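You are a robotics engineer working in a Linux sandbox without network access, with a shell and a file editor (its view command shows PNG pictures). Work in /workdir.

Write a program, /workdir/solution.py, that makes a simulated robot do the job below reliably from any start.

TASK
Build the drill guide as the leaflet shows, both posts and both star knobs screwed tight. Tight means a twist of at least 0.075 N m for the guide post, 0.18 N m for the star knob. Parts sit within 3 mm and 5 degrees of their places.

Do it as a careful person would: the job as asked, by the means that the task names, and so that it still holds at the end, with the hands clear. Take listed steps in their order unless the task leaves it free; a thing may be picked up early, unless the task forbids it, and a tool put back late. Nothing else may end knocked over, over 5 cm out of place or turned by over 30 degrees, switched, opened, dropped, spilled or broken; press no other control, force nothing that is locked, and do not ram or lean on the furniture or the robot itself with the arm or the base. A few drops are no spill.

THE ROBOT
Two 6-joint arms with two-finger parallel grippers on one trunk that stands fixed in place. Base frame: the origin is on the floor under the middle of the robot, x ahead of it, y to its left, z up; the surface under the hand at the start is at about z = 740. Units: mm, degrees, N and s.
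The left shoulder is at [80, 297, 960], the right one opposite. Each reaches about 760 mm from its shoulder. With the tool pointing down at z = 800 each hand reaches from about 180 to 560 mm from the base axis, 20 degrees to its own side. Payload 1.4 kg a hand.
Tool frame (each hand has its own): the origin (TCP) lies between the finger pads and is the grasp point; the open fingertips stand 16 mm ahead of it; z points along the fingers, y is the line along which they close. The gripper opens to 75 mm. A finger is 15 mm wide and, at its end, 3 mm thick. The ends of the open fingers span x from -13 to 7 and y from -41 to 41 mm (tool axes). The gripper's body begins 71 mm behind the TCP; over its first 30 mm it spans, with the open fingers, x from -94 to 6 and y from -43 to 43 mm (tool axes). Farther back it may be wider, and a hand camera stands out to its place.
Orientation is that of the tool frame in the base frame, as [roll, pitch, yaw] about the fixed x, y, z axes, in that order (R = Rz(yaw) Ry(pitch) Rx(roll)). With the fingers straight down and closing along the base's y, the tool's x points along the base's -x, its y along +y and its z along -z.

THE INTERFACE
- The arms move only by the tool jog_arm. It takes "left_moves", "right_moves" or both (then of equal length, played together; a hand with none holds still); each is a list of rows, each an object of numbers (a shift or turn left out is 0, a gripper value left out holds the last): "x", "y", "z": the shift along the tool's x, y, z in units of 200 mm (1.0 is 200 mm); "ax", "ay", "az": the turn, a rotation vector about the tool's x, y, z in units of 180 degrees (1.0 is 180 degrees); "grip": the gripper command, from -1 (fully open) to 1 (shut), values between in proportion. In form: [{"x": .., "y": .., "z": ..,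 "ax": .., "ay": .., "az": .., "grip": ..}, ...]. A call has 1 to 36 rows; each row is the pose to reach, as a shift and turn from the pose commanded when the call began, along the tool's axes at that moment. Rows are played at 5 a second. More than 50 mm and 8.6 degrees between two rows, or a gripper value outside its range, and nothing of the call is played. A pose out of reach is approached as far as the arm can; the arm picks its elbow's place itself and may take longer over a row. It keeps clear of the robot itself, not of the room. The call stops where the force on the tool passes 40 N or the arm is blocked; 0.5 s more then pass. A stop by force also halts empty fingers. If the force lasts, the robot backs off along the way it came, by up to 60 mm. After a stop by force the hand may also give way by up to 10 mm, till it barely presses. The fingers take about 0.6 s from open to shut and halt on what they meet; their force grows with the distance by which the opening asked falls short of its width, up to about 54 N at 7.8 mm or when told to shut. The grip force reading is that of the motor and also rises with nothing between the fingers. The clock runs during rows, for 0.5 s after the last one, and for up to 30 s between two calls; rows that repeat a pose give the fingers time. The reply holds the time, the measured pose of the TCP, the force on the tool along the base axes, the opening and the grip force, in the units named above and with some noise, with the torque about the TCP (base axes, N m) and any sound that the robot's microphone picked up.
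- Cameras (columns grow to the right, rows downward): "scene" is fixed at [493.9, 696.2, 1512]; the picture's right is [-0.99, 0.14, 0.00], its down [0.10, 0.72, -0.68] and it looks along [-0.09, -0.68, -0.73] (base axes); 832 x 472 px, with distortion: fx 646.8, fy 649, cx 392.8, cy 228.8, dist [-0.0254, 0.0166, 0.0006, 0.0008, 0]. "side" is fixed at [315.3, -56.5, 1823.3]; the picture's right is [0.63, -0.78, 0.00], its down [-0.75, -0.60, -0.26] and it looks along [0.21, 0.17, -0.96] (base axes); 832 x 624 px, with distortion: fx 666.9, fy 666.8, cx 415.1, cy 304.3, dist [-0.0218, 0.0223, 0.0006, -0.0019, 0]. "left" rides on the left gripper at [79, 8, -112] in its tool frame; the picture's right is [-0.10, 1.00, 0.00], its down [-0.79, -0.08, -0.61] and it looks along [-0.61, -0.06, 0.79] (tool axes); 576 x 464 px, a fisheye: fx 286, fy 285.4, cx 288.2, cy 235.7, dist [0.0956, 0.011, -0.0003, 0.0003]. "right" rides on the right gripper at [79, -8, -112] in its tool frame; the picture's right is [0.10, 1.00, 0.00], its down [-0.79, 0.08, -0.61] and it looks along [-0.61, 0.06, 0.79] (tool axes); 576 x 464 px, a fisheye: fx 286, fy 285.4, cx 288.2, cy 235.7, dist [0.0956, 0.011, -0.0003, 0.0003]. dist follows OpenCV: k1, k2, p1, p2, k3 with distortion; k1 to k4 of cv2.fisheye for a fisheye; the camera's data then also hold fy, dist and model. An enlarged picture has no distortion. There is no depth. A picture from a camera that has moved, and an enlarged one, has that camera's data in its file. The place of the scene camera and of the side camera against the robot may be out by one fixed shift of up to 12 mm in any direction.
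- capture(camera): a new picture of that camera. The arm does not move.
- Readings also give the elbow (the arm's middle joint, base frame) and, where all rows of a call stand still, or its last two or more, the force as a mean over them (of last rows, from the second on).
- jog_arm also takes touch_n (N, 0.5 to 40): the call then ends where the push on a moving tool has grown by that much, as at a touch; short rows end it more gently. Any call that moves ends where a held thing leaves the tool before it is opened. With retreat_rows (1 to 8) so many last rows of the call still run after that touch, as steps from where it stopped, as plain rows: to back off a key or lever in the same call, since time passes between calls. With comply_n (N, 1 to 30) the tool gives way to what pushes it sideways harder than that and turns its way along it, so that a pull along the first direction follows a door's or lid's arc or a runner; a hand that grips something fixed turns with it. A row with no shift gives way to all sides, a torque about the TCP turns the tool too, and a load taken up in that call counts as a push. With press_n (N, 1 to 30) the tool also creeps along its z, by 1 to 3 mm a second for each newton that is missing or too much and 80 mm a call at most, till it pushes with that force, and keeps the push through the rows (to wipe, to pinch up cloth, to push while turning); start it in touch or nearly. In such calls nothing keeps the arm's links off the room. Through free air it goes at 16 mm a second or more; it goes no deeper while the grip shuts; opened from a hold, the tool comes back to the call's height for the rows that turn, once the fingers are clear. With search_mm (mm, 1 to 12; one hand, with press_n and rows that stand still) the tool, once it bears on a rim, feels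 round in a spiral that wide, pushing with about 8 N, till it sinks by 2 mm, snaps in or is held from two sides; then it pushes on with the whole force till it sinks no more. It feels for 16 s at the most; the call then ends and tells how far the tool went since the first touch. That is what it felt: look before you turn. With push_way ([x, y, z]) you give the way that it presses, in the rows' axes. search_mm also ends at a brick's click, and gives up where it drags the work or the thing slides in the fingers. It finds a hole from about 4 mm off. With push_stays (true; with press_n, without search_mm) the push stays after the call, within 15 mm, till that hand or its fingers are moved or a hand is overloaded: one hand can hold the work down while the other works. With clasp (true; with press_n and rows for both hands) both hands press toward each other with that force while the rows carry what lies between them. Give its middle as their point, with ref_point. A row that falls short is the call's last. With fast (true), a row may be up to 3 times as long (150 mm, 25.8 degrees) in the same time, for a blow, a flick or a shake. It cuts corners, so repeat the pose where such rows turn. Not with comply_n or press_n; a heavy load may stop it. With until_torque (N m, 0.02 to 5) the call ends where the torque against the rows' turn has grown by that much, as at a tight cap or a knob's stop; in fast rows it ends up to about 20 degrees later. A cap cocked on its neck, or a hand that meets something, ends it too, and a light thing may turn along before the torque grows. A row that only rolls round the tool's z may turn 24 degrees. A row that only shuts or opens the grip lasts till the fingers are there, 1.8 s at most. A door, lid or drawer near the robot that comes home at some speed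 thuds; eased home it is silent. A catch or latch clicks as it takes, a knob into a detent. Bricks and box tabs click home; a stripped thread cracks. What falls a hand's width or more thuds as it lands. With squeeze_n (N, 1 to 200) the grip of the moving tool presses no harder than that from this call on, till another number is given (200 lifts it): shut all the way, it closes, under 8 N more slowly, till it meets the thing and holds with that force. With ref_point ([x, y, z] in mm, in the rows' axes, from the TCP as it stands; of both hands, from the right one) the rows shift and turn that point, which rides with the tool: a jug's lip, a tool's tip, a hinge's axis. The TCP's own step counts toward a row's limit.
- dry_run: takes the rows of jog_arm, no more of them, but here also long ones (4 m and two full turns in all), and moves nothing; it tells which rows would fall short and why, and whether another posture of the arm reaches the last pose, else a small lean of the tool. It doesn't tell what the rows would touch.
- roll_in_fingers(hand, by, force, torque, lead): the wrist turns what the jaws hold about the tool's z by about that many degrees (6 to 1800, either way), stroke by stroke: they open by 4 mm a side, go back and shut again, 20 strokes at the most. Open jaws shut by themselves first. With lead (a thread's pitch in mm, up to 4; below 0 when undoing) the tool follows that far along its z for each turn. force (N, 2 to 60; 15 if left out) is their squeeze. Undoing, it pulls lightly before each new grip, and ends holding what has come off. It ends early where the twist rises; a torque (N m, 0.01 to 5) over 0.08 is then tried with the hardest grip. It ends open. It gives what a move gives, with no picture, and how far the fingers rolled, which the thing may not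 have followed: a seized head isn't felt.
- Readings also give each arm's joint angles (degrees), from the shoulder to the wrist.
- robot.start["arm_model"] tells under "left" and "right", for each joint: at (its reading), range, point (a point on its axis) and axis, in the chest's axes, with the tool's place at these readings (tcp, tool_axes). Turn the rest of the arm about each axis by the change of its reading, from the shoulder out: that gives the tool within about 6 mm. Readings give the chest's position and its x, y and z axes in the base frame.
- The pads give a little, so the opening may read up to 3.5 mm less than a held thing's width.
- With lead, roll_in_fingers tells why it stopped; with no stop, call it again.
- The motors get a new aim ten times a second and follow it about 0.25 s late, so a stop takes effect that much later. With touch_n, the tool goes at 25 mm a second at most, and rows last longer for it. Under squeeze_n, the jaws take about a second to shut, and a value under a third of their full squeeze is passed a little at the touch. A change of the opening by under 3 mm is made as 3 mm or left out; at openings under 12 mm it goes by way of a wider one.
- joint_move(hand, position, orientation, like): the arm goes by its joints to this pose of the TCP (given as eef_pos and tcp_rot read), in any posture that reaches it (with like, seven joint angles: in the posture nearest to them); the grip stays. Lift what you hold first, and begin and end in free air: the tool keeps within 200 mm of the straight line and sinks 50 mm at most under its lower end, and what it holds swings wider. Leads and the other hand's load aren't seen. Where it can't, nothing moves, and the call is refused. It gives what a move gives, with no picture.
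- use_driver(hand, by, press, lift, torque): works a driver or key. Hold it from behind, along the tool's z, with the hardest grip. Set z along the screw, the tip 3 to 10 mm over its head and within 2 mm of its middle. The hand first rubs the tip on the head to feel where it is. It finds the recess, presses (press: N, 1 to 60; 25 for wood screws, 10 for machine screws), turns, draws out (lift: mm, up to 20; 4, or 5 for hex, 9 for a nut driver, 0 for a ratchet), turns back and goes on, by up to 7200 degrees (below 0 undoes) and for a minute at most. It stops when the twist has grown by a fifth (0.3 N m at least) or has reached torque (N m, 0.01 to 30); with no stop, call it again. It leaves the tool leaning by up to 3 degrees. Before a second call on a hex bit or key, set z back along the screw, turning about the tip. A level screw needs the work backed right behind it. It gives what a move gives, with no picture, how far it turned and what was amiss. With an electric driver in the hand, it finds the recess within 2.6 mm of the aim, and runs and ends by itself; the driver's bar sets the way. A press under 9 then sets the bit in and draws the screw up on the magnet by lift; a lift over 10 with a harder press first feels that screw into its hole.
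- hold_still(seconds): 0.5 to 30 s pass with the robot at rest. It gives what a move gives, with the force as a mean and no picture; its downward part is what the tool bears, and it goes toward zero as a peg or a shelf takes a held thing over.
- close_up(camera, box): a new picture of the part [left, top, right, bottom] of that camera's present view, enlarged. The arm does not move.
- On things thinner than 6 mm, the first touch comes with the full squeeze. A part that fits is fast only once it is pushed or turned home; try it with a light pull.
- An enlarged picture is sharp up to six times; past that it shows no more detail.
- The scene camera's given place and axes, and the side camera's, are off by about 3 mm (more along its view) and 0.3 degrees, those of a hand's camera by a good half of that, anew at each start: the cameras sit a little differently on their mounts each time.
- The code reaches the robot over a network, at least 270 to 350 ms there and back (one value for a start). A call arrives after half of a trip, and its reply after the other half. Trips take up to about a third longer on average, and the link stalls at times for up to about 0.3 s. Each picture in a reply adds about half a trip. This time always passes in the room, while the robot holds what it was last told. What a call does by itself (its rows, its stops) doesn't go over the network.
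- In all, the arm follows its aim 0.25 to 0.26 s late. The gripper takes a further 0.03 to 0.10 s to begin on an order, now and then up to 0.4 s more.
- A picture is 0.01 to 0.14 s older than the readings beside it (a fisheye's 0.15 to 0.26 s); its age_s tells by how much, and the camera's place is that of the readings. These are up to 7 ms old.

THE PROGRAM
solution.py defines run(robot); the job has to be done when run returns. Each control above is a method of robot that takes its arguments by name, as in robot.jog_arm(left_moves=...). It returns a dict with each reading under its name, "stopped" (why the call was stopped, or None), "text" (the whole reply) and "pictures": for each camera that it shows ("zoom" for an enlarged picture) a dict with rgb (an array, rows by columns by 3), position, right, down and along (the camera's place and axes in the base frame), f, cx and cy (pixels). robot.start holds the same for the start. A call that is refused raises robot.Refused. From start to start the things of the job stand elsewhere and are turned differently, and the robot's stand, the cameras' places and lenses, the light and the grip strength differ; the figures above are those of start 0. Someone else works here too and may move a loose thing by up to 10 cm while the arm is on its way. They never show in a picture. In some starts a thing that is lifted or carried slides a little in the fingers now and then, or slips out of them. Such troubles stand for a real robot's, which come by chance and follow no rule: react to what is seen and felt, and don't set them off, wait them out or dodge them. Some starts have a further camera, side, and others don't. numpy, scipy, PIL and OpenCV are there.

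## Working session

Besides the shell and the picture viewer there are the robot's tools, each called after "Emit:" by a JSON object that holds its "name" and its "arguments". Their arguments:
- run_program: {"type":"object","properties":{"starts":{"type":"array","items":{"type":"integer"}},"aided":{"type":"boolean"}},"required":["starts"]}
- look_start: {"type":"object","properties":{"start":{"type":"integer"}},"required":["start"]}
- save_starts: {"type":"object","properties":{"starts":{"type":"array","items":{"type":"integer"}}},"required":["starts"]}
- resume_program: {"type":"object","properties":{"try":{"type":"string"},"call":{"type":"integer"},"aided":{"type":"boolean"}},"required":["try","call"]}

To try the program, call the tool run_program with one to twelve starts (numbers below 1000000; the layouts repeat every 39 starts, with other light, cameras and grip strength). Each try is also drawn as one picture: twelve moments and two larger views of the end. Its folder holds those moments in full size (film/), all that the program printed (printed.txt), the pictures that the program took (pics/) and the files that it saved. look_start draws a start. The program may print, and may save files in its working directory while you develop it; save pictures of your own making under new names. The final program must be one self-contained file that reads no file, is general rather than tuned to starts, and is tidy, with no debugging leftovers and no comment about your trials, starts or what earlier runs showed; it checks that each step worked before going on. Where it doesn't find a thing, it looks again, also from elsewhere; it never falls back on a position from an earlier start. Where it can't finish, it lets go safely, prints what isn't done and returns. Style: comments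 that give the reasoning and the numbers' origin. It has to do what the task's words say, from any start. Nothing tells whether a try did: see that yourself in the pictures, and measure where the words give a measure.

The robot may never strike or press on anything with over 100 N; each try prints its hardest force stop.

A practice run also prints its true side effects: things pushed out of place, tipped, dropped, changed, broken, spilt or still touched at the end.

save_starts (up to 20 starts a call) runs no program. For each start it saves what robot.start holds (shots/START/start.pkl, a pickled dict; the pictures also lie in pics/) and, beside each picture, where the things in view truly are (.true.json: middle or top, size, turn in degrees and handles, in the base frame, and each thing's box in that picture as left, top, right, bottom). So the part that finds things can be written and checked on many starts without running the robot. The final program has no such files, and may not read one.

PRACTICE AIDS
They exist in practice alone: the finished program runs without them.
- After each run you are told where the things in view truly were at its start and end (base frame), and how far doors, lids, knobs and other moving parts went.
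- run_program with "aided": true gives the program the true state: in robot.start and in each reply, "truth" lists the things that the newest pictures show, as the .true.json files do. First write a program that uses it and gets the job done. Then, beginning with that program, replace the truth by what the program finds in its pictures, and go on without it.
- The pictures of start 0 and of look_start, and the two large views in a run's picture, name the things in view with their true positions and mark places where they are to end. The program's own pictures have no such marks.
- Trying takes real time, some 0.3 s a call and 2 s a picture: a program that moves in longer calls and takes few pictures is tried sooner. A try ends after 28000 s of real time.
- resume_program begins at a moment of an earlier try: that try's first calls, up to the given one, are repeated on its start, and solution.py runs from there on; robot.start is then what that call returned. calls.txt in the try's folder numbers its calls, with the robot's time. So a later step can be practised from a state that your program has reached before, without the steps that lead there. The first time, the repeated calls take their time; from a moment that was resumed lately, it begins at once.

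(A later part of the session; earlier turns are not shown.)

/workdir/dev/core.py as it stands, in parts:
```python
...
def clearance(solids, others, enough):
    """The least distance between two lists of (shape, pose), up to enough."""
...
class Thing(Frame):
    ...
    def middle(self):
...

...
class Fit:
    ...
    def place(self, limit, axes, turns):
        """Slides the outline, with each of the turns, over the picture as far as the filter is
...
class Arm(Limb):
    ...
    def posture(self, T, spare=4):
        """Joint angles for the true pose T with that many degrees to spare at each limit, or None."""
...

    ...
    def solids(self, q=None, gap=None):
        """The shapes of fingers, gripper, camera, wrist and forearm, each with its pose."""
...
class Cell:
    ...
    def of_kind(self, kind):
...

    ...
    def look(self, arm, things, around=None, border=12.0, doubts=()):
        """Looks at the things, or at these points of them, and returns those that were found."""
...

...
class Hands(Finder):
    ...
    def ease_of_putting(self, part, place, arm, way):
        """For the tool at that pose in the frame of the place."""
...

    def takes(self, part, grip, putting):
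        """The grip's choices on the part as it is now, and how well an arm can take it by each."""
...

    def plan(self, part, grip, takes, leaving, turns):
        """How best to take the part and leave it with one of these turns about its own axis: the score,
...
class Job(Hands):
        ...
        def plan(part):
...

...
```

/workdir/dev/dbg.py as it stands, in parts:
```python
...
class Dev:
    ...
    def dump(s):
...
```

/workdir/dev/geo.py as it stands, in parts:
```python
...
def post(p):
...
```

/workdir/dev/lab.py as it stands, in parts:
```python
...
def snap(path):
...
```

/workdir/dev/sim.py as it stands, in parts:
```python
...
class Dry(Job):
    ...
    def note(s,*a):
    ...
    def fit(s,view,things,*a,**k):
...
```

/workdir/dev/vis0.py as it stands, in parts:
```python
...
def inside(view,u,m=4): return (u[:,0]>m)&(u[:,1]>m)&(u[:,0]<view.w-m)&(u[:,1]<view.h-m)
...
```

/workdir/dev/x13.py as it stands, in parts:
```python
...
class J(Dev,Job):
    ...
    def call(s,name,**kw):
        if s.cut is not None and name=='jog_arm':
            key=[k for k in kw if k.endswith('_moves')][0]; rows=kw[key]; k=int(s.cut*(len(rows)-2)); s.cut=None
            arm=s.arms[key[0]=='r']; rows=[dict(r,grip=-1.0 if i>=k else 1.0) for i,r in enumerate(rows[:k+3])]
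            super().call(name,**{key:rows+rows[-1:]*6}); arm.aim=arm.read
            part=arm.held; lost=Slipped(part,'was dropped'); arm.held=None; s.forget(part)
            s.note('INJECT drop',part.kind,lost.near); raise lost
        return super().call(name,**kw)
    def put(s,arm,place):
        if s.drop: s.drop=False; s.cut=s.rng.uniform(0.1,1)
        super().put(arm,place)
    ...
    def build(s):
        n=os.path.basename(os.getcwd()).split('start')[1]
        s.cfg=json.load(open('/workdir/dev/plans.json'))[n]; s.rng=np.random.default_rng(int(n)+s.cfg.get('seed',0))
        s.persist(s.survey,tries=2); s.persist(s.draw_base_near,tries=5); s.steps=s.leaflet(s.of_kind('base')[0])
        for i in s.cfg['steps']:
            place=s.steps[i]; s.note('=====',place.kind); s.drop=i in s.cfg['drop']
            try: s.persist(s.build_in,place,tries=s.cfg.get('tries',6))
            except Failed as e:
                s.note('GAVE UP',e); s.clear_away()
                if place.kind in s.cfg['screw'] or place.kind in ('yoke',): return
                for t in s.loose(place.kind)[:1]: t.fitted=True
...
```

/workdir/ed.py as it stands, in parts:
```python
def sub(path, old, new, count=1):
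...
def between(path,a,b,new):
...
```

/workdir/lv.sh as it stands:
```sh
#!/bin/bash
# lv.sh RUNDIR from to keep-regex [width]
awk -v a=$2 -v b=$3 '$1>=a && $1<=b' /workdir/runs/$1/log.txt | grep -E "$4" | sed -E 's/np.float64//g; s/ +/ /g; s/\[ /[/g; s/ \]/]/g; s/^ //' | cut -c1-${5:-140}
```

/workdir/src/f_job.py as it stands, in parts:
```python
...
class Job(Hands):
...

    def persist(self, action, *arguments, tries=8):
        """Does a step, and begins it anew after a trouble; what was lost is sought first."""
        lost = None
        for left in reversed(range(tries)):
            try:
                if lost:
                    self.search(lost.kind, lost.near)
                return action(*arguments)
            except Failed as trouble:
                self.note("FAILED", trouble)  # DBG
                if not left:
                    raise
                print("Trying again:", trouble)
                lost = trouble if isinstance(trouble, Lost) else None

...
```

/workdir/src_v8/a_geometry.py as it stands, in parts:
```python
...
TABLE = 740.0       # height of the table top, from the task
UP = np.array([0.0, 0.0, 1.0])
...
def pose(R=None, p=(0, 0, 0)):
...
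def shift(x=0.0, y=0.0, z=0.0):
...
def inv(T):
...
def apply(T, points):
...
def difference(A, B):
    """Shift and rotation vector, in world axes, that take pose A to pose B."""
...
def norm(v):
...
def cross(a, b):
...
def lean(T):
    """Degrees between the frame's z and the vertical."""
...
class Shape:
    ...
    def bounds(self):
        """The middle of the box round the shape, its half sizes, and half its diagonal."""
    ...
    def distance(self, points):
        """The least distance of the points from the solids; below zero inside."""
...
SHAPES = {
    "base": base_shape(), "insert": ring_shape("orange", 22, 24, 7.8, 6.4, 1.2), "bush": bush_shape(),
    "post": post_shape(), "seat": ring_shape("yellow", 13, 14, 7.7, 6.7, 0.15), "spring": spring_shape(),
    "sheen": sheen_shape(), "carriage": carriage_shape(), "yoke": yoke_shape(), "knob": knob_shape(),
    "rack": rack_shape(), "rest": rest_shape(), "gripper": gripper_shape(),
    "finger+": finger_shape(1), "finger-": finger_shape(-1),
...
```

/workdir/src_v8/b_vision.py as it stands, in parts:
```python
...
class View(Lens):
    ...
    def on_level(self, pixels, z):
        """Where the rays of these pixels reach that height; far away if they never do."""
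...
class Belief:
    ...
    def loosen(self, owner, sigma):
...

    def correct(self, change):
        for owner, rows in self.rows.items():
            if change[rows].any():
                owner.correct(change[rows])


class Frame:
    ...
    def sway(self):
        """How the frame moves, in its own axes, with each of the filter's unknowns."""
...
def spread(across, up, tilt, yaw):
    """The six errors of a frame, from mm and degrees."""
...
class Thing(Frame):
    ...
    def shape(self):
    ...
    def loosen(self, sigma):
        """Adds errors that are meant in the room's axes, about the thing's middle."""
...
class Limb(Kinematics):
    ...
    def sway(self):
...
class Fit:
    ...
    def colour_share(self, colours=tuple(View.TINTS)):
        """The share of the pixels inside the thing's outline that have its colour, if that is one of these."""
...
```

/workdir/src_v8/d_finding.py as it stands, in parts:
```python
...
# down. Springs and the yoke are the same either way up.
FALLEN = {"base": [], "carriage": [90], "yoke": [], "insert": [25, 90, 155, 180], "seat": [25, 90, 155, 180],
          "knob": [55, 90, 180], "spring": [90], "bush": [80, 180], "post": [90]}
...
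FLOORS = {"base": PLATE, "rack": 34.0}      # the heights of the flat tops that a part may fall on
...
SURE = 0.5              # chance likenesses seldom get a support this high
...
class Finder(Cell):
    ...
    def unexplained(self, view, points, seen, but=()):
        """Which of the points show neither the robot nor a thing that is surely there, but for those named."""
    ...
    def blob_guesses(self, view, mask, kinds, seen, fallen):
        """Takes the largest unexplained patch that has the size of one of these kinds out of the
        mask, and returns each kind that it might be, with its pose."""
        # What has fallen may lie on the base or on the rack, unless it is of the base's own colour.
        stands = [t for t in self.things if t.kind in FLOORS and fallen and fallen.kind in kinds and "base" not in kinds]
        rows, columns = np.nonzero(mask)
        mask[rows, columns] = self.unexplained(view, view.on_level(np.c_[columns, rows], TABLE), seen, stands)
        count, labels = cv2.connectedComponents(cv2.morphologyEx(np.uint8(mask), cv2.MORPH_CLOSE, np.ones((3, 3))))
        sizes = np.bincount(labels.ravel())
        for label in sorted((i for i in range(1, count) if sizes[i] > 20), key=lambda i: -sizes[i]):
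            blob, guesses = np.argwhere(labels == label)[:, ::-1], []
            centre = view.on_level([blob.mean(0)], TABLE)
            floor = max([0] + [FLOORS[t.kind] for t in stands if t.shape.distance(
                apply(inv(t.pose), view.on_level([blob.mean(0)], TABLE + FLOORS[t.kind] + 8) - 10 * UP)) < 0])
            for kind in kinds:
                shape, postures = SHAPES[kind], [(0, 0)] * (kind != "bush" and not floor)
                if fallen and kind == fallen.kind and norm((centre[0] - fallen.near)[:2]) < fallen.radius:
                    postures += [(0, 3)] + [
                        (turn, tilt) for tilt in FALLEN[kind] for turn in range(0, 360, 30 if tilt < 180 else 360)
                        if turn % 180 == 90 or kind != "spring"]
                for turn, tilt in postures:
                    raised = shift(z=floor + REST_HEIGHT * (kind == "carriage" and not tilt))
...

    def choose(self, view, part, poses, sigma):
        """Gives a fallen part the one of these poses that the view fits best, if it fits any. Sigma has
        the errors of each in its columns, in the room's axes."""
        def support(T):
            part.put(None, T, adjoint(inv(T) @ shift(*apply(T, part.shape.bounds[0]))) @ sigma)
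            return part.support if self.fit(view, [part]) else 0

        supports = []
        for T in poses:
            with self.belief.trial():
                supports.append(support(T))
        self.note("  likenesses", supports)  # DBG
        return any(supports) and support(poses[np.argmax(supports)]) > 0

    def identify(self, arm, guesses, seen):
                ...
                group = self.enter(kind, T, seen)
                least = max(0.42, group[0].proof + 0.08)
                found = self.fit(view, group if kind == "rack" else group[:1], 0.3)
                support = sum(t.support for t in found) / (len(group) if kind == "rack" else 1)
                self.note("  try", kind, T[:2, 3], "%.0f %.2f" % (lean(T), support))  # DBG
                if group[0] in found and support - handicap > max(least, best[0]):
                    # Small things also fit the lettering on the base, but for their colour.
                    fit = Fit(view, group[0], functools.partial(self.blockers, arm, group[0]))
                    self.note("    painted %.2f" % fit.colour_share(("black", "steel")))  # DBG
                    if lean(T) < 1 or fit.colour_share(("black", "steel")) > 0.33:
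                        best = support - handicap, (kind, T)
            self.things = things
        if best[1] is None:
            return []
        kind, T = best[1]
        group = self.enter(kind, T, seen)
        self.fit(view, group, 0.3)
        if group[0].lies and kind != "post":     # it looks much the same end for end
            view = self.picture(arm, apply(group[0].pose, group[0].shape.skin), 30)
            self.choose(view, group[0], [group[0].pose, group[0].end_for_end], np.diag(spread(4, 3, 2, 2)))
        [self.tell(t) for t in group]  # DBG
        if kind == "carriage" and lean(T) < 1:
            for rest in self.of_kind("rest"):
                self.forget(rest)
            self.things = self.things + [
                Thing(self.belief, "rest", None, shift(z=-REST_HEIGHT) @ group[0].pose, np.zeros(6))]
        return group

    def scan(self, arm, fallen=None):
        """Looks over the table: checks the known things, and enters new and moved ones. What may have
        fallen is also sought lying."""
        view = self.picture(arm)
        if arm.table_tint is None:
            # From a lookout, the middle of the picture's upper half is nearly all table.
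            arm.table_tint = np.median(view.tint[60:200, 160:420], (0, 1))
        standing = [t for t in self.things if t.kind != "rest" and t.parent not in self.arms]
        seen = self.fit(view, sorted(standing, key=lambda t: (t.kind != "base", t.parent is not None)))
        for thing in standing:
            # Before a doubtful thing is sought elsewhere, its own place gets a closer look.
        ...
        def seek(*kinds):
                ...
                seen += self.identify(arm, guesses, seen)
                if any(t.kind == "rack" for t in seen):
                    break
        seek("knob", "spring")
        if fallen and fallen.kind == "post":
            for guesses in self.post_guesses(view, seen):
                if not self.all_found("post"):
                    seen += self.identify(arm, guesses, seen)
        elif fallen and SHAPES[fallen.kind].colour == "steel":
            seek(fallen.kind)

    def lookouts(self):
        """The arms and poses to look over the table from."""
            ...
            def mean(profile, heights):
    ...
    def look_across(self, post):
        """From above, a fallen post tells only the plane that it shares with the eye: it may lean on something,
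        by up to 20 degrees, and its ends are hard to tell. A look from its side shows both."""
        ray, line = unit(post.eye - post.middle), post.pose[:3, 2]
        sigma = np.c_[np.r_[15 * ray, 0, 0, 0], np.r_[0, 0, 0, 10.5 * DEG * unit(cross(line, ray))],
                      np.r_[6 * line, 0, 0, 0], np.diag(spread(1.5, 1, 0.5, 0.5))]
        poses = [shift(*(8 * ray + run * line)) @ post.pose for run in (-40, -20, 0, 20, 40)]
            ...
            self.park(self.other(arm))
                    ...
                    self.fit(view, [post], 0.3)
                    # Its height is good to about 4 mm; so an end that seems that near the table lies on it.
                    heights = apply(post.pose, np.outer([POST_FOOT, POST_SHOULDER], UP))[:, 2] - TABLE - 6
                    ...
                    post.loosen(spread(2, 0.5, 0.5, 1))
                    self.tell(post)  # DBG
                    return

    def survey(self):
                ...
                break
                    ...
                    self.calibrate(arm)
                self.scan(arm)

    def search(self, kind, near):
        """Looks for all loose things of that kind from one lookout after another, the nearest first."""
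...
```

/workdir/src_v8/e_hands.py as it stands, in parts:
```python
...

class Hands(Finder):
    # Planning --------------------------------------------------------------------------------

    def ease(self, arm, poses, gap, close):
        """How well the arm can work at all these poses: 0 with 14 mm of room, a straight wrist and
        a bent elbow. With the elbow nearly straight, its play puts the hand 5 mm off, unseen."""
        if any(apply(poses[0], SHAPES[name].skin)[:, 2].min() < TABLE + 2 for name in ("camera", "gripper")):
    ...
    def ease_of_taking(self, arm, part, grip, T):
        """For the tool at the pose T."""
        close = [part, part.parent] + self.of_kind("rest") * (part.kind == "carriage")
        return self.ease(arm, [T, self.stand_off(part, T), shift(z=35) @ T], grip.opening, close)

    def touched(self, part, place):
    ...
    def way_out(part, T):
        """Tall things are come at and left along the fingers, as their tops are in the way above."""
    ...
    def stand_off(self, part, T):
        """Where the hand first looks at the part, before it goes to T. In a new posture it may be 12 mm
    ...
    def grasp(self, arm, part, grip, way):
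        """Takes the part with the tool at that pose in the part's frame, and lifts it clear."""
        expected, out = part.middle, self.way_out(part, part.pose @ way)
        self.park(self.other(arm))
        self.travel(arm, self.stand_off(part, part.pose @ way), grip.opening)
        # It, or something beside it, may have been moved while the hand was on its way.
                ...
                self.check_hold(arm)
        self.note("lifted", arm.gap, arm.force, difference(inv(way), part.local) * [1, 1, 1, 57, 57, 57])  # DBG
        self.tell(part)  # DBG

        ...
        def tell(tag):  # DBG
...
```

View /workdir/pics/m.png

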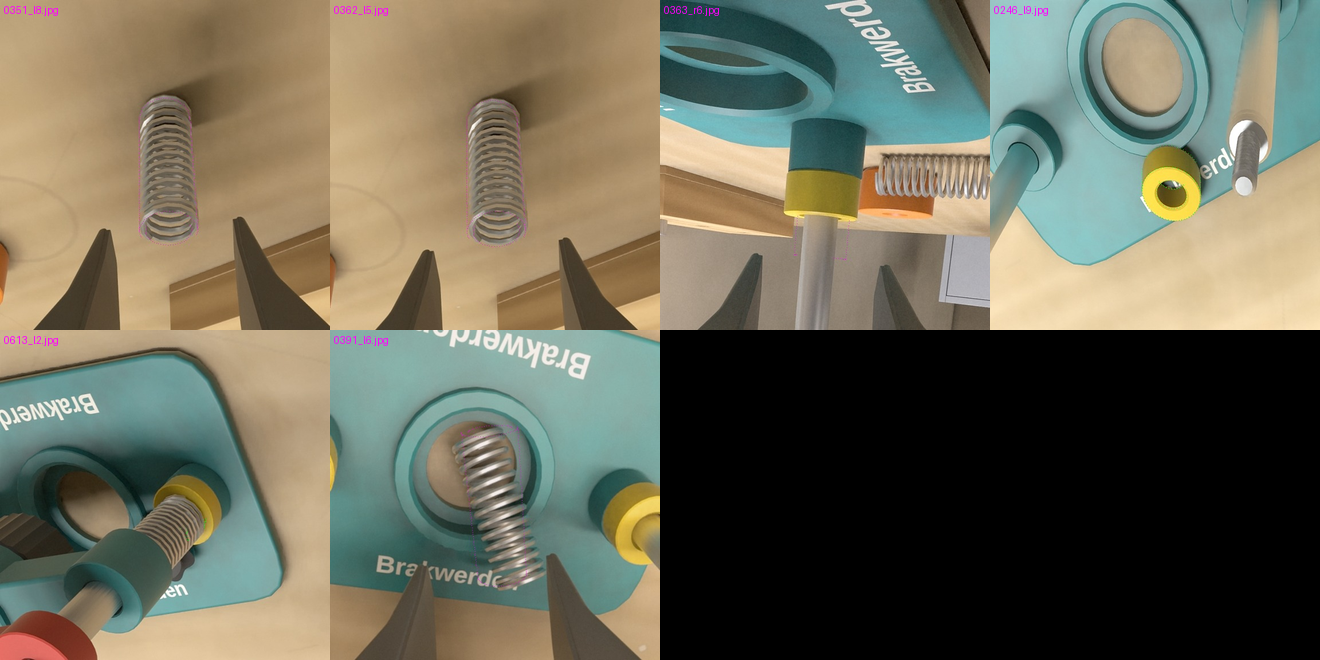

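```bash
cd /workdir; sed -n '/^def clearance/,/^def [a-z]/p' src/a_geometry.py | head -24; sed -n 255,385p src/a_geometry.py
```

```text
def clearance(solids, others, enough):
    """The least distance between two lists of (shape, pose), up to enough."""
    least = enough
    for b, B in others:
        middle, half, radius = b.bounds
        back = inv(B)
        for a, A in solids:
            T = back @ A
            if norm(apply(T, a.bounds[0]) - middle) < a.bounds[2] + radius + least:
                points = apply(T, a.skin)
                points = points[(np.abs(points - middle) < half + max(least, 1)).all(1)]
                if len(points):
                    least = min(least, b.distance(points))
    return least


# The parts' measures below were taken from enlarged pictures. Each origin is the middle of the
# part's underside, and x runs along the line of the two posts.
POST_X = 60.0       # from the middle of the base to each post
PLATE = 9.6         # the thickness of the base
BOSS_TOP = 26.0
POCKET_FLOOR = 5.0
POST_LENGTH = 181.0
POST_FOOT = 14.0    # the threaded end that goes into the boss
                if len(points):
                    least = min(least, b.distance(points))
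    return least


# The parts' measures below were taken from enlarged pictures. Each origin is the middle of the
# part's underside, and x runs along the line of the two posts.
POST_X = 60.0       # from the middle of the base to each post
PLATE = 9.6         # the thickness of the base
BOSS_TOP = 26.0
POCKET_FLOOR = 5.0
POST_LENGTH = 181.0
POST_FOOT = 14.0    # the threaded end that goes into the boss
POST_SHOULDER = 153.6


def base_shape():
    s = Shape("teal", 180)
    for z, trust in ((PLATE, 1.0), (0.0, 0.05)):
        for k in (-1, 1):
            s.curve([(85 * k, -37, z), (85 * k, 37, z)], trust)
            s.curve([(-67, 54.9 * k, z), (67, 54.9 * k, z)], trust)
    s.hull([(x * i, y * j, z) for x, y in ((84.8, 38), (79, 49), (68, 54.7))
            for i in (-1, 1) for j in (-1, 1) for z in (0, 9.5)], 12)
    for x in (-POST_X, POST_X):
        s.tube(12.95, 10, BOSS_TOP, x, bore=6.5).circle(12.95, BOSS_TOP - 0.2, x)
        s.circle(12.95, 10, x, 0.2).circle(6.5, BOSS_TOP, x).circle(5.3, BOSS_TOP - 1.2, x)
    s.tube(28.85, 10, 16, bore=23.9).circle(28.85, 15.8).circle(28.85, 10, 0, 0.2)
    return s.circle(23.9, 16).circle(22.45, 14.6)


def ring_shape(colour, r, height, mouth, bore, bevel):
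    """The bore is chamfered on top, and the outer rim may be below."""
    s = Shape(colour).tube(r, 0, height, bore=mouth)
    s.circle(r - 0.15, height - 0.15).circle(r - 0.1, bevel, trust=0.05).circle(r - bevel, 0, trust=0.05)
    return s.circle(mouth, height).circle(bore, height - mouth + bore).circle(bore, 0)


def bush_shape():
    s = Shape("steel").tube(9.4, 20, 32).tube(6, 0, 20)
    return s.circle(9.2, 31.8).circle(9.4, 20, trust=0.3).circle(3.4, 32).circle(5.7, 0.3)


def post_shape(k=1.0):
    """With its widths scaled by k."""
    s = Shape("steel").tube(6 * k, POST_FOOT, POST_SHOULDER - 1).tube(4.9 * k, 0.5, POST_FOOT)
    s.tube(2.95 * k, POST_SHOULDER, POST_LENGTH - 0.5).circle(2.7 * k, POST_LENGTH - 0.3)
    s.circle(6 * k, POST_SHOULDER - 1).circle(5 * k, POST_SHOULDER)
    return s.circle(6 * k, POST_FOOT).circle(4.6 * k, 0.3)


def sheen_shape():
    """A lying post mirrors the table on its flanks, and is grey only where it mirrors the room. By the
    law of reflection, that strip looks like a post 0.7 times as wide and 0.4 radii higher."""
    s = post_shape(0.7)
    s.finest, s.raised = 1.1, 2.3
    return s


def spring_shape():
    s = Shape("steel").tube(9.5, 0, 55, bore=7.5)
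    s.finest = 1.3      # the coils blur into a grey tube
    return s.circle(9.5, 54.5).circle(7.5, 54.5, trust=0.3).circle(9.5, 0.5, trust=0.05)


def carriage_shape():
    s = Shape("teal", 180).box((-50, 50), (-8.6, 8.6), (52, 76.7))
    s.tube(17.6, 47.7, 81).circle(17.6, 81).circle(17.6, 47.7, trust=0.3)
    for k in (-1, 1):
        x = k * POST_X
        s.tube(13.35, 48, 81, x, bore=6.45)
        s.circle(13.35, 81, x).circle(6.45, 81, x).circle(13.35, 48, x, 0.05).circle(6.45, 48, x)
        for y in (-8.6, 8.6):
            for z in (52, 76.7):
                s.curve([(19 * k, y, z), (46 * k, y, z)])
    s.coloured = s.skin
    # The chuck with its cone, and the collar on top.
    a = np.arange(30, 391, 60) * DEG
    ring = np.c_[np.cos(a), np.sin(a), 0 * a]
    s.tube(17, 16.3, 47.7).circle(13.7, 14.2).circle(3, 0).hull(np.r_[3 * ring, 13.7 * ring + 14.2 * UP])
    s.tube(11, 81, 83, outline=False).circle(11, 83)
    # The hexagonal drive shank: 10 mm across its flats, with two corners on the y axis.
    top = 5.75 * ring + 104 * UP
    for corner in top[:6]:
        s.curve([corner, corner - 21 * UP], 0.3)
    return s.curve(top, 0.3).hull(np.r_[top, top - 21 * UP])


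def yoke_shape():
    s = Shape("red", 180).tube(35.85, 0, 16, bore=25.9)
    s.circle(35.85, 15.8).circle(25.9, 15.8)
    s.circle(35.85, 0.2, trust=0.05).circle(25.9, 0.2, trust=0.05)
    for k in (-1, 1):
        x = k * POST_X
        s.tube(12.45, 0, 16, x, bore=3.45).box((32 * k, 52 * k), (-9.3, 9.3), (0, 15.4))
        s.circle(12.45, 15.8, x).circle(3.45, 15.8, x).circle(12.45, 0.2, x, 0.05)
        for y in (-9.3, 9.3):
            s.curve([(36 * k, y, 15.4), (50 * k, y, 15.4)])
            s.curve([(36 * k, y, 0.2), (50 * k, y, 0.2)], 0.05)
    return s


def knob_shape():
    s = Shape("black", 60).tube(8.5, 0, 9).circle(8.5, 0.2, trust=0.05).circle(3.2, 20)
    a = np.arange(0, 361, 5) * DEG
    r = 13.4 + 1.33 * np.cos(6 * a)
    for z, scale in ((9.0, 1.0), (18.5, 1.0), (20.0, 0.89)):
        s.curve(np.c_[scale * r * np.cos(a), scale * r * np.sin(a), z + 0 * a])
    s.tube(11.9, 9, 19.8, outline=False)
    return s.hull([(13.4 * np.cos(b), 13.4 * np.sin(b), z) for b in a[:-1:12] for z in (9, 18.5)])


def rack_shape():
    """The wooden block with the posts and the bush in it."""
    s = Shape("wood", 360).box((-95, 95), (-40, 40), (0, 34), 12)
    for z, trust in ((34, 1.0), (0, 0.05)):
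        s.curve([(-95, -40, z), (95, -40, z), (95, 40, z), (-95, 40, z), (-95, -40, z)], trust)
    return s


def rest_shape():
    """The wooden stand under the carriage; only in the way, never looked for."""
    s = Shape().box((-80, 80), (-32, 32), (0, 8), 12)
    return s.box((-76, -44), (-21, 21), (8, 62), 12).box((44, 76), (-21, 21), (8, 62), 12)


def finger_shape(side):
    """One finger, in the tool frame, with its pad at y = 0."""
    def mirrored(points):
        return np.array(points, float) * [1, side, 1]
```

```bash
cd /workdir; sed -n '/^class Shape/,/^def clearance/p' src/a_geometry.py | grep -n "def distance" -A22; ls runs/036_start59/ov | awk -F_ '$1>=417&&$1<=430' | tr '\n' ' '; ./lv.sh 036_start59 416 432 'try|INJ' 100 | head -20;  ./lv.sh 036_start61 503 540 'carriage (bel|\[)|liken|plan|relay|FAIL|STOP' 140 | awk '!/try/||$NF>0.4' | head -30
```

```text
115:    def distance(self, points):
116-        """The least distance of the points from the solids; below zero inside."""
117-        least = np.inf
118-        for x, r, bore, z0, z1 in self.tubes:
119-            out = np.hypot(points[:, 0] - x, points[:, 1])
120-            out = np.maximum(out - r, bore - out if bore else -r)
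121-            up = np.maximum(points[:, 2] - z1, z0 - points[:, 2])
122-            both = np.where((out > 0) & (up > 0), np.hypot(out, up), np.maximum(out, up))
123-            least = min(least, both.min())
124-        for planes in self.hulls:
125-            least = min(least, (points @ planes[:, :3].T + planes[:, 3]).max(1).min())
126-        return least
127-
128-
129-def clearance(solids, others, enough):
0418_r4.jpg 0419_r5.jpg 0420_r6.jpg 0420_r7.jpg 0420_r8.jpg 0422_r9.jpg 0423_r0.jpg 0423_r1.jpg 0423_r2.jpg 0423_r3.jpg 0423_r4.jpg 0423_r5.jpg 0423_r6.jpg 0423_r7.jpg 0424_r8.jpg 0424_r9.jpg 0426_l0.jpg 0427_l1.jpg 0427_l2.jpg 0427_l3.jpg 0428_l0.jpg 0428_l1.jpg 0428_l4.jpg 0428_l5.jpg 0428_l6.jpg 0428_l7.jpg 0428_l8.jpg 0428_l9.jpg 416 814 INJECT drop carriage [562.27 -137.32 954.7]
419 816 try carriage [715.83 -109.71] 0 0.00
420 816 try carriage [354.35 13.54] 90 0.00
420 816 try carriage [452.5 -7.85] 90 0.00
420 816 try carriage [360.08 39.84] 90 0.00
423 821 try carriage [335.64 -45.74] 3 0.00
423 821 try carriage [304.95 -46.89] 90 0.00
423 821 try carriage [324.8 -65.08] 90 0.00
423 821 try carriage [351.08 -70.9] 90 0.00
423 821 try carriage [376.75 -62.81] 90 0.00
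423 821 try carriage [392.66 8.99] 90 0.00
423 821 try carriage [372.82 27.17] 90 0.00
423 821 try carriage [346.54 33.] 90 0.00
424 821 try carriage [719.7 -106.03] 0 0.00
424 821 try carriage [741.24 -103.13] 3 0.00
427 829 try carriage [722.26 -65.95] 0 0.00
427 829 try carriage [738.54 -77.46] 3 0.00
427 829 try carriage [751.25 -121.21] 90 0.00
428 829 try carriage [617.19 -234.71] 0 0.00
428 829 try carriage [627.73 -254.66] 3 0.00
503 1020 INJECT drop carriage [396.09 -10.47 958.48]
503 1020 FAILED the carriage was dropped
522 1049 try carriage [442.58 -99.9] 90 0.59
523 1049 likenesses [0.63 0.64]
523 1049 carriage believed [392.77 -29.18 770.37] foot 768.5 lean 88.0 true [411. -44. 768.] [736. 800.] 90 -119.0
523 1049 plan carriage right -28.86 (110, 60, 94, 0)
531 1068 TRUTH moved carriage [416. -44. 767.] tilt 72 yaw -110.0
535 1073 STOP jog_arm stopped in row 3 (right hand): the held thing left the tool; the commanded pose is now the measured one
535 1073 FAILED the right hand met something
535 1073 plan carriage right -28.82 (110, 60, 94, 0)
539 1076 FAILED the carriage is no longer where it was
```

```bash
cd /workdir; L() { ls $1* | tail -1; }; python3 mont.py 4 330 $(L runs/036_start59/ov/0418) $(L runs/036_start59/ov/0428) $(L runs/036_start61/ov/0523) $(L runs/036_start61/ov/0539) $(L runs/036_start62/ov/0451) $(L runs/036_start56/ov/046) $(L runs/036_start60/ov/050) $(L runs/036_start64/ov/051) && echo ok
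```

```text
ok
```

View /workdir/pics/m.png

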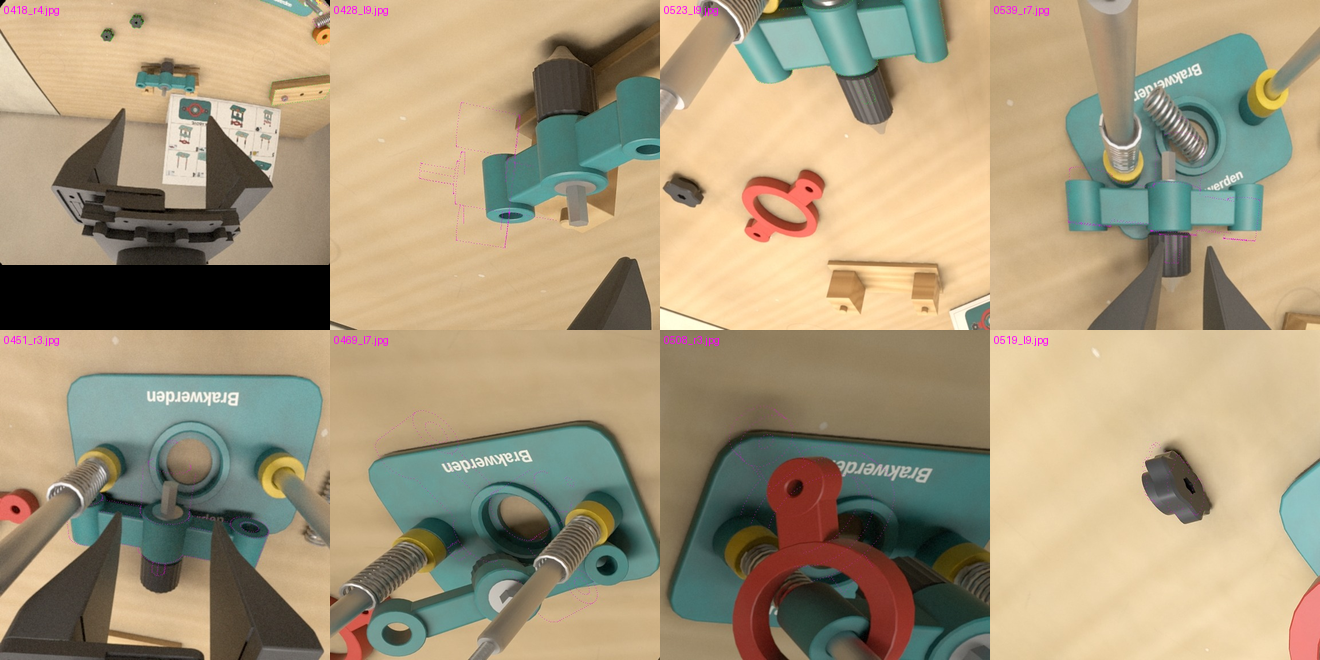

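```bash
cd /workdir; cat > /tmp/e6.py <<'EOF'
from ed import *
sub('b_vision.py','''    def correct(self, change):
        for owner, rows in self.rows.items():
''','''    def observe(self, H, miss, sigma):
        """Takes in one measurement that lies by miss from its estimate, and changes by H with the unknowns."""
        gain = self.cov @ H / (H @ self.cov @ H + sigma ** 2)
        self.cov = self.cov - np.outer(gain, H @ self.cov)
        self.correct(gain * miss)

    def correct(self, change):
        for owner, rows in self.rows.items():
''')
sub('a_geometry.py','''        """The least distance of the points from the solids; below zero inside."""''','''        """The distance of each point from the solids; below zero inside."""''')
sub('a_geometry.py','''        least = np.inf
        for x, r, bore, z0, z1 in self.tubes:''','''        least = np.full(len(points), np.inf)
        for x, r, bore, z0, z1 in self.tubes:''')
sub('a_geometry.py','least = min(least, both.min())','least = np.minimum(least, both)')
sub('a_geometry.py','least = min(least, (points @ planes[:, :3].T + planes[:, 3]).max(1).min())','least = np.minimum(least, (points @ planes[:, :3].T + planes[:, 3]).max(1))')
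sub('a_geometry.py','least = min(least, b.distance(points))','least = min(least, b.distance(points).min())')
sub('d_finding.py','''TABLE + FLOORS[t.kind] + 8) - 10 * UP)) < 0])''','''TABLE + FLOORS[t.kind] + 8) - 10 * UP))[0] < 0])''')
sub('d_finding.py','''FALLEN = {"base": [], "carriage": [90],''','''FALLEN = {"base": [], "carriage": [20, 90],''')
sub('d_finding.py','''        mask[rows, columns] = self.unexplained(view, view.on_level(np.c_[columns, rows], TABLE), seen, stands)
''','''        behind = stands + self.of_kind("rest") * ("knob" not in kinds)      # only its shadows are of a part's colour
        mask[rows, columns] = self.unexplained(view, view.on_level(np.c_[columns, rows], TABLE), seen, behind)
''')
sub('d_finding.py','''    def choose(self, view, part, poses, sigma):''','''    def let_rest(self, part):
        """One view tells the height of a fallen part only to about 6 mm. But each half of it that seems
        to be in the surface under it, or hardly above that, rests on it."""
        skin = part.shape.skin
        floor = max([0] + [FLOORS[t.kind] for t in self.things if t.kind in FLOORS and (
            np.abs(apply(inv(t.pose) @ part.pose, skin))[:, :2] < t.shape.bounds[1][:2] + 5).all()])
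        upper = skin[:, 2] > part.shape.bounds[0][2]
        for half in sorted((skin[upper], skin[~upper]), key=lambda half: apply(part.pose, half)[:, 2].min()):
            up = part.pose[2, :3]
            lowest = half[(half @ up).argmin()]
            height = apply(part.pose, lowest)[2] - TABLE - floor
            if height < 3:
                self.belief.observe(np.r_[up, cross(lowest, up)] @ part.sway(), -height, 0.7)

    def overlaps(self, part):
        """Whether a tenth of the part would be inside the base, or inside what is built into that."""
        depths = [t.shape.distance(apply(inv(t.pose) @ part.pose, part.shape.skin))
                  for t in self.things if t is not part and (t.fitted or t.kind == "base" and t.proof > SURE)]
        return bool(depths) and (np.min(depths, 0) < -1.5).mean() > 0.1

    def choose(self, view, part, poses, sigma):''')
sub('d_finding.py','''                    self.note("    painted %.2f" % fit.colour_share(("black", "steel")))  # DBG
                    if lean(T) < 1 or fit.colour_share(("black", "steel")) > 0.33:
                        best = support - handicap, (kind, T)
''','''                    self.note("    painted %.2f" % fit.colour_share(("black", "steel")), self.overlaps(group[0]))  # DBG
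                    if (lean(T) < 1 or fit.colour_share(("black", "steel")) > 0.33) and not self.overlaps(group[0]):
                        best = support - handicap, (kind, T)
''')
sub('d_finding.py','''        [self.tell(t) for t in group]  # DBG
''','''        if lean(T) > 1 and kind != "post":
            self.let_rest(group[0])
        [self.tell(t) for t in group]  # DBG
''')
between('d_finding.py','''                    # Its height is good to about 4 mm''','''                    self.tell(post)  # DBG''','''                    post.loosen(spread(2, 3, 1.5, 1))
                    self.let_rest(post)
''')
sub('d_finding.py','''        elif fallen and SHAPES[fallen.kind].colour == "steel":
            seek(fallen.kind)
''','''        elif fallen and SHAPES[fallen.kind].colour == "steel":
            seek(fallen.kind)
        return seen
''')
sub('d_finding.py','''        """Looks over the table: checks the known things, and enters new and moved ones. What may have
        fallen is also sought lying."""''','''        """Looks over the table: checks the known things, and enters new and moved ones. What may have
        fallen is also sought lying. Returns the things that it saw."""''')
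sub('e_hands.py','''        self.scan(arm)
        if not self.look(arm, [part], border=25, doubts=(6,)):
''','''        plain = part in self.scan(arm) and part.support > SURE      # enlarged, a spring's outline is ragged
        if not self.look(arm, [part], border=25, doubts=(6,)) and (part.missed or not plain):
''')
sub('e_hands.py','''        expected, out = part.middle, self.way_out(part, part.pose @ way)
''','''        expected, out = part.middle, self.way_out(part, part.pose @ way)
        self.attempts.append(part.pose @ way)
''')
sub('e_hands.py','''        self.note("lifted",''','''        self.attempts.pop()
        self.note("lifted",''')
sub('e_hands.py','''        """For the tool at the pose T."""
        close = [part, part.parent] + self.of_kind("rest") * (part.kind == "carriage")
        return self.ease(arm, [T, self.stand_off(part, T), shift(z=35) @ T], grip.opening, close)
''','''        """For the tool at the pose T. A grasp within about 30 mm and 30 degrees of one that failed may well fail too."""
        close = [part, part.parent] + self.of_kind("rest") * (part.kind == "carriage")
        alike = sum(np.exp(-norm(difference(T, failed) / spread(30, 30, 30, 30)) ** 2) for failed in self.attempts)
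        return self.ease(arm, [T, self.stand_off(part, T), shift(z=35) @ T], grip.opening, close) - 5 * alike
''')
sub('e_hands.py','''class Hands(Finder):
''','''class Hands(Finder):
    def __init__(self, robot):
        super().__init__(robot)
        self.attempts = []      # the tool's poses for the grasps that have not come off

''')
sub('f_job.py','tries=8):','tries=12):')
EOF
PYTHONPATH=. python3 /tmp/e6.py; ./build.sh; grep -n "\.distance(" src/*.py dev/sim.py; sed -n 1,40p dev/sim.py
```

```text
src/a_geometry.py:256:                    least = min(least, b.distance(points).min())
src/d_finding.py:71:            floor = max([0] + [FLOORS[t.kind] for t in stands if t.shape.distance(
src/d_finding.py:186:        depths = [t.shape.distance(apply(inv(t.pose) @ part.pose, part.shape.skin))
"""Kinematic dry run of the planning on the saved layouts."""
from dbg import *
import json,glob,traceback
def truth_of(n):
    out={}
    for f in glob.glob(f'/workdir/shots/{n}/pics/*.true.json'):
        d=json.load(open(f)); d=d if isinstance(d,list) else d.get('things',d)
        for t in d: out[(t['name'],tuple(t['centre']))]=t
    return list(out.values())
class Fake:
    class Refused(Exception): pass
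    def __init__(s,n): s.start=pickle.load(open(f'/workdir/shots/{n}/start.pkl','rb'))
class Dry(Job):
    def __init__(s,n,verbose=False):
        super().__init__(Fake(n)); s.n=n; s.log=[]; s.verbose=verbose; s.reply={a.side+k:[0,0,0] for a in s.arms for k in('_gripper_force','_wrist_torque')}; s.turned=0
        for a in s.arms: a.table_tint=0
    def note(s,*a):
        s.log.append(a)
        if s.verbose and a[0] in s.verbose: print(*a)
    def tell(s,t): pass
    def true(s,t): pass
    def survey(s):
        tr=[t for t in truth_of(s.n) if t['name'] in KIND]; g=lambda k:[t for t in tr if KIND[t['name']]==k]
        P=lambda t:shift(*t['centre'][:2],t['foot_top_z'][0])@spun(t['yaw'])
        for k in ('base','insert','seat','spring','carriage','yoke','knob'):
            for t in g(k): s.enter(k,P(t),list(s.things))
        b=np.array(g('bush')[0]['centre'][:2],float); ps=sorted((np.array(t['centre'][:2],float) for t in g('post')),key=lambda p:norm(p-b))
        s.enter('rack',shift(*ps[0],TABLE)@spun(heading(b-ps[0])),[])
        s.things.append(Thing(s.belief,'rest',None,shift(z=-14)@s.of_kind('carriage')[0].pose,np.zeros(6)))
        for arm,T in list(s.lookouts())[:4]: s.go_looking(arm,T)
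    def jog(s,arm,aims,gap=None,pace=1,rest=1,free=True,**o):
        aims=list(aims); stop=None
        if 'until_torque' in o:
            s.turned+=1
            if s.turned%4 in (3,0): aims=aims[:2]; stop='torque'
        if gap is not None: arm.gap=gap if gap else s.width
        for T in aims:
            q=arm.solve(T)
            if q is None: s.note('UNREACHABLE',arm.side,T[:3,3]); continue
            arm.q=q; arm.read=arm.aim=T; arm.swing=arm.swing_for(T); arm.effect=arm.effects(q)
```

```bash
cd /workdir; python3 - <<'EOF'
s=open('dev/x13.py').read()
s=s.replace("k=int(s.cut*(len(rows)-2)); s.cut=None","k=min(s.cut,len(rows)-2); s.cut=None").replace("s.cut=s.rng.uniform(0.1,1)","s.cut=int(s.rng.integers(*s.cfg.get('rows',(2,8))))")
s=s.replace("s.note('INJECT drop',part.kind,lost.near)","s.note('INJECT drop',part.kind,lost.near,k,len(kw[key]))")
s=s.replace("s.cut=None\n","s.cut=None\n")
open('dev/x13.py','w').write(s)
import json
json.dump({str(n):dict(steps=list(range(0,12)),drop=[0,1,4,5,6,7,8,9,10,11],screw=['post'],tries=7) for n in range(66,76)},open('dev/plans.json','w'))
EOF
cd dev; timeout 500 python3 sim.py 3 | tail -2 | cut -c1-100; cd ..; cat > /tmp/t19.py <<'EOF'
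import sys; sys.path.insert(0,'/workdir/dev')
from lab import *
for run,sn in (('036_start59','0385'),('036_start57','0281'),('036_start62','0383'),('036_start63','0443'),('036_start64','0247'),('036_start58','0363')):
    fs=sorted(glob.glob(f'/workdir/runs/{run}/snap/*.pkl')); fs=[f for f in fs if os.path.basename(f)[:4]<=sn][-1]
    c,arm,v,things,a,k=snap(fs[len('/workdir/runs/'):]); c.attempts=[]
    base=c.of_kind('base')[0]
    t=things[0]
    if t.kind not in('spring','seat'): print(run,t.kind); continue
    if lean(t.pose)>1 or t.kind=='seat': c.fit(v,[t],0.3)
    m=t.middle; c.let_rest(t); place=[p for p in c.steps if p.kind==t.kind and not p.done][0]; g=GRIPS[t.kind]
    pl=c.plan(t,g,c.takes(t,g,True),functools.cache(lambda arm,*h:c.ease_of_putting(t,place,arm,g.way(*h))),place.turns)
    print(run,t.kind,m,'->',t.middle,'lean %.0f'%lean(t.pose),'overlap',c.overlaps(t),'plan %.1f'%pl[0])
EOF
python3 /tmp/t19.py
```

```text
TypeError: argument of type 'NoneType' is not iterable
 1s 360,0,90 Rl-1/10
036_start59 spring [401.47 130.51 744.23] -> [399.96 131.44 749.3 ] lean 89 overlap False plan -37.3
036_start57 seat [368.9   85.58 742.77] -> [368.41  85.68 745.63] lean 0 overlap False plan -inf
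036_start62 spring [379.31 105.7  743.64] -> [377.84 107.29 749.55] lean 92 overlap False plan -25.8
036_start63 spring [271.02 174.04 742.35] -> [270.04 175.37 748.82] lean 91 overlap False plan -59.5
036_start64 seat [399.79  -8.19 762.23] -> [400.15  -8.62 760.7 ] lean 164 overlap False plan -inf
036_start58 spring [361.41   4.35 767.5 ] -> [361.38   4.41 767.7 ] lean 0 overlap True plan -25.1
```

```bash
cd /workdir; sed -i 's/-height, 0.7)/-height, 0.3)/' src/d_finding.py; ./build.sh; grep -n "def scan" dev/sim.py; sed -i 's/def scan(s,\(.*\)): pass/def scan(s,\1): return []/' dev/sim.py; cat >> /tmp/t19.py <<'EOF'
    if t.kind=='seat':
        ch,tk=c.takes(t,g,True)
        for a in c.arms:
            ok=[(h,round(tk(a,*h),1)) for _,h in ch if tk(a,*h)>-np.inf]; print(a.side,len(ch),len(ok),ok[:8])
        print(base.pose[:3,3],[ (x.kind,x.middle.round()) for x in c.things if norm((x.middle-t.middle)[:2])<110])
EOF
python3 /tmp/t19.py; cd dev;  python3 sim.py 3 | tail -2 | cut -c1-100
```

```text
46:    def scan(s,arm,fallen=None): pass
036_start59 spring [401.47 130.51 744.23] -> [400.09 131.29 749.46] lean 89 overlap False plan -37.2
036_start57 seat [368.9   85.58 742.77] -> [368.23  85.72 746.7 ] lean 1 overlap False plan -inf
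left 288 0 []
right 288 0 []
[360.47 -19.8  740.03] [('base', array([360., -20., 753.])), ('insert', array([388., 122., 752.])), ('post', array([360.,  40., 844.])), ('seat', array([368.,  86., 747.]))]
036_start62 spring [379.31 105.7  743.64] -> [378.28 107.25 749.66] lean 92 overlap False plan -25.7
036_start63 spring [271.02 174.04 742.35] -> [269.91 175.51 749.24] lean 91 overlap False plan -58.4
036_start64 seat [399.79  -8.19 762.23] -> [400.29  -8.79 760.08] lean 164 overlap False plan -inf
left 672 28 [((80, -108, 7, 0), np.float64(-11.4)), ((80, -114, 7, 0), np.float64(-11.3)), ((80, -120, 7, 0), np.float64(-11.0)), ((80, -126, 7, 0), np.float64(-11.0)), ((80, -132, 7, 0), np.float64(-10.8)), ((80, -138, 7, 0), np.float64(-10.7)), ((100, -138, 7, 0), np.float64(-11.5)), ((80, -144, 7, 0), np.float64(-10.3))]
right 672 44 [((150, 156, 7, 0), np.float64(-15.2)), ((140, 162, 7, 0), np.float64(-14.8)), ((150, 162, 7, 0), np.float64(-15.3)), ((80, -108, 7, 0), np.float64(-12.7)), ((140, 168, 7, 0), np.float64(-14.1)), ((150, 168, 7, 0), np.float64(-15.0)), ((80, -114, 7, 0), np.float64(-12.6)), ((120, 174, 7, 0), np.float64(-17.4))]
[361.7    1.07 740.07] [('base', array([362.,   1., 753.])), ('post', array([361.,  62., 843.])), ('post', array([362., -59., 843.])), ('seat', array([400.,  -9., 760.]))]
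036_start58 spring [361.41   4.35 767.5 ] -> [361.24   4.65 768.46] lean 0 overlap True plan -24.8
3 ok 29s 360,0,90 Rl-1/10 |in l-1/10 v3 |bu l-5/20 v3 |po l-3/28 v3 sl10/160 v1 |po l-3/28 v2 sr10/1
```

```bash
cd /workdir; cat > /tmp/t20.py <<'EOF'
import sys; sys.path.insert(0,'/workdir/dev')
from lab import *
c,arm,v,things,a,k=snap('036_start57/snap/0281_3.pkl' if 0 else [f for f in sorted(glob.glob('/workdir/runs/036_start57/snap/0281*'))][-1][14:]); c.attempts=[]
t=things[0]; c.fit(v,[t],0.3); c.let_rest(t); g=GRIPS['seat']; L=c.arms[0]
print([(x.kind,x.middle.round()[:2].tolist()) for x in c.things])
for az in (-50,-70,-90,-110):
  for tilt in (28,44,52,60):
    T=shift(*t.pose[:3,3])@g.way(az,tilt); q=L.posture(T)
    if q is None: print(az,tilt,'no posture'); continue
    S=L.solids(q,g.opening)
    print(az,tilt,[(x.kind,i,round(clearance([s],[(x.shape,x.pose)],14))) for x in c.things for i,s in enumerate(S) if x is not t and clearance([s],[(x.shape,x.pose)],14)<8], 'table %.0f'%(apply(T,SHAPES['camera'].skin)[:,2].min()-TABLE), L.posture(shift(z=50)@T) is not None)
EOF
python3 /tmp/t20.py
```

```text
[('base', [360.0, -20.0]), ('yoke', [419.0, -258.0]), ('insert', [388.0, 122.0]), ('seat', [361.0, -80.0]), ('knob', [341.0, -371.0]), ('knob', [396.0, -408.0]), ('spring', [398.0, 216.0]), ('spring', [439.0, 212.0]), ('carriage', [577.0, -249.0]), ('rest', [582.0, -244.0]), ('rack', [602.0, 116.0]), ('post', [360.0, 40.0]), ('post', [361.0, -80.0]), ('bush', [620.0, 59.0]), ('seat', [368.0, 86.0])]
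-50 28 [('base', 1, 1), ('insert', 0, -7), ('post', 1, -4), ('post', 2, -4)] table 71 True
-50 44 [('base', 1, 2), ('insert', 0, -7), ('post', 1, 0), ('post', 2, 3)] table 33 True
-50 52 [('base', 1, 2), ('insert', 0, -7)] table 12 True
-50 60 [('base', 1, 2), ('insert', 0, -7)] table -11 True
-70 28 [('base', 1, 5), ('insert', 0, -5), ('post', 1, -4), ('post', 2, -5)] table 71 True
-70 44 [('base', 1, 7), ('insert', 0, -7)] table 33 True
-70 52 [('base', 1, 7), ('insert', 0, -7)] table 12 True
-70 60 [('base', 1, 7), ('insert', 0, -7)] table -11 True
-90 28 [('insert', 0, 0), ('post', 2, -4)] table 71 True
-90 44 [('insert', 0, -3), ('spring', 3, 5)] table 33 True
-90 52 [('insert', 0, -5), ('spring', 3, 5)] table 12 True
-90 60 [('insert', 0, -7), ('spring', 3, 5)] table -11 True
-110 28 [('base', 0, 5), ('insert', 0, 7), ('post', 2, -5)] table 71 True
-110 44 [('base', 0, 6), ('insert', 0, 3), ('spring', 3, -1), ('spring', 3, -1)] table 33 True
-110 52 [('base', 0, 7), ('insert', 0, 1), ('insert', 1, 8), ('spring', 3, 0), ('spring', 3, -1)] table 12 True
-110 60 [('base', 0, 7), ('insert', 0, -4), ('insert', 1, 6), ('spring', 3, -1), ('spring', 3, -1)] table -11 True
```

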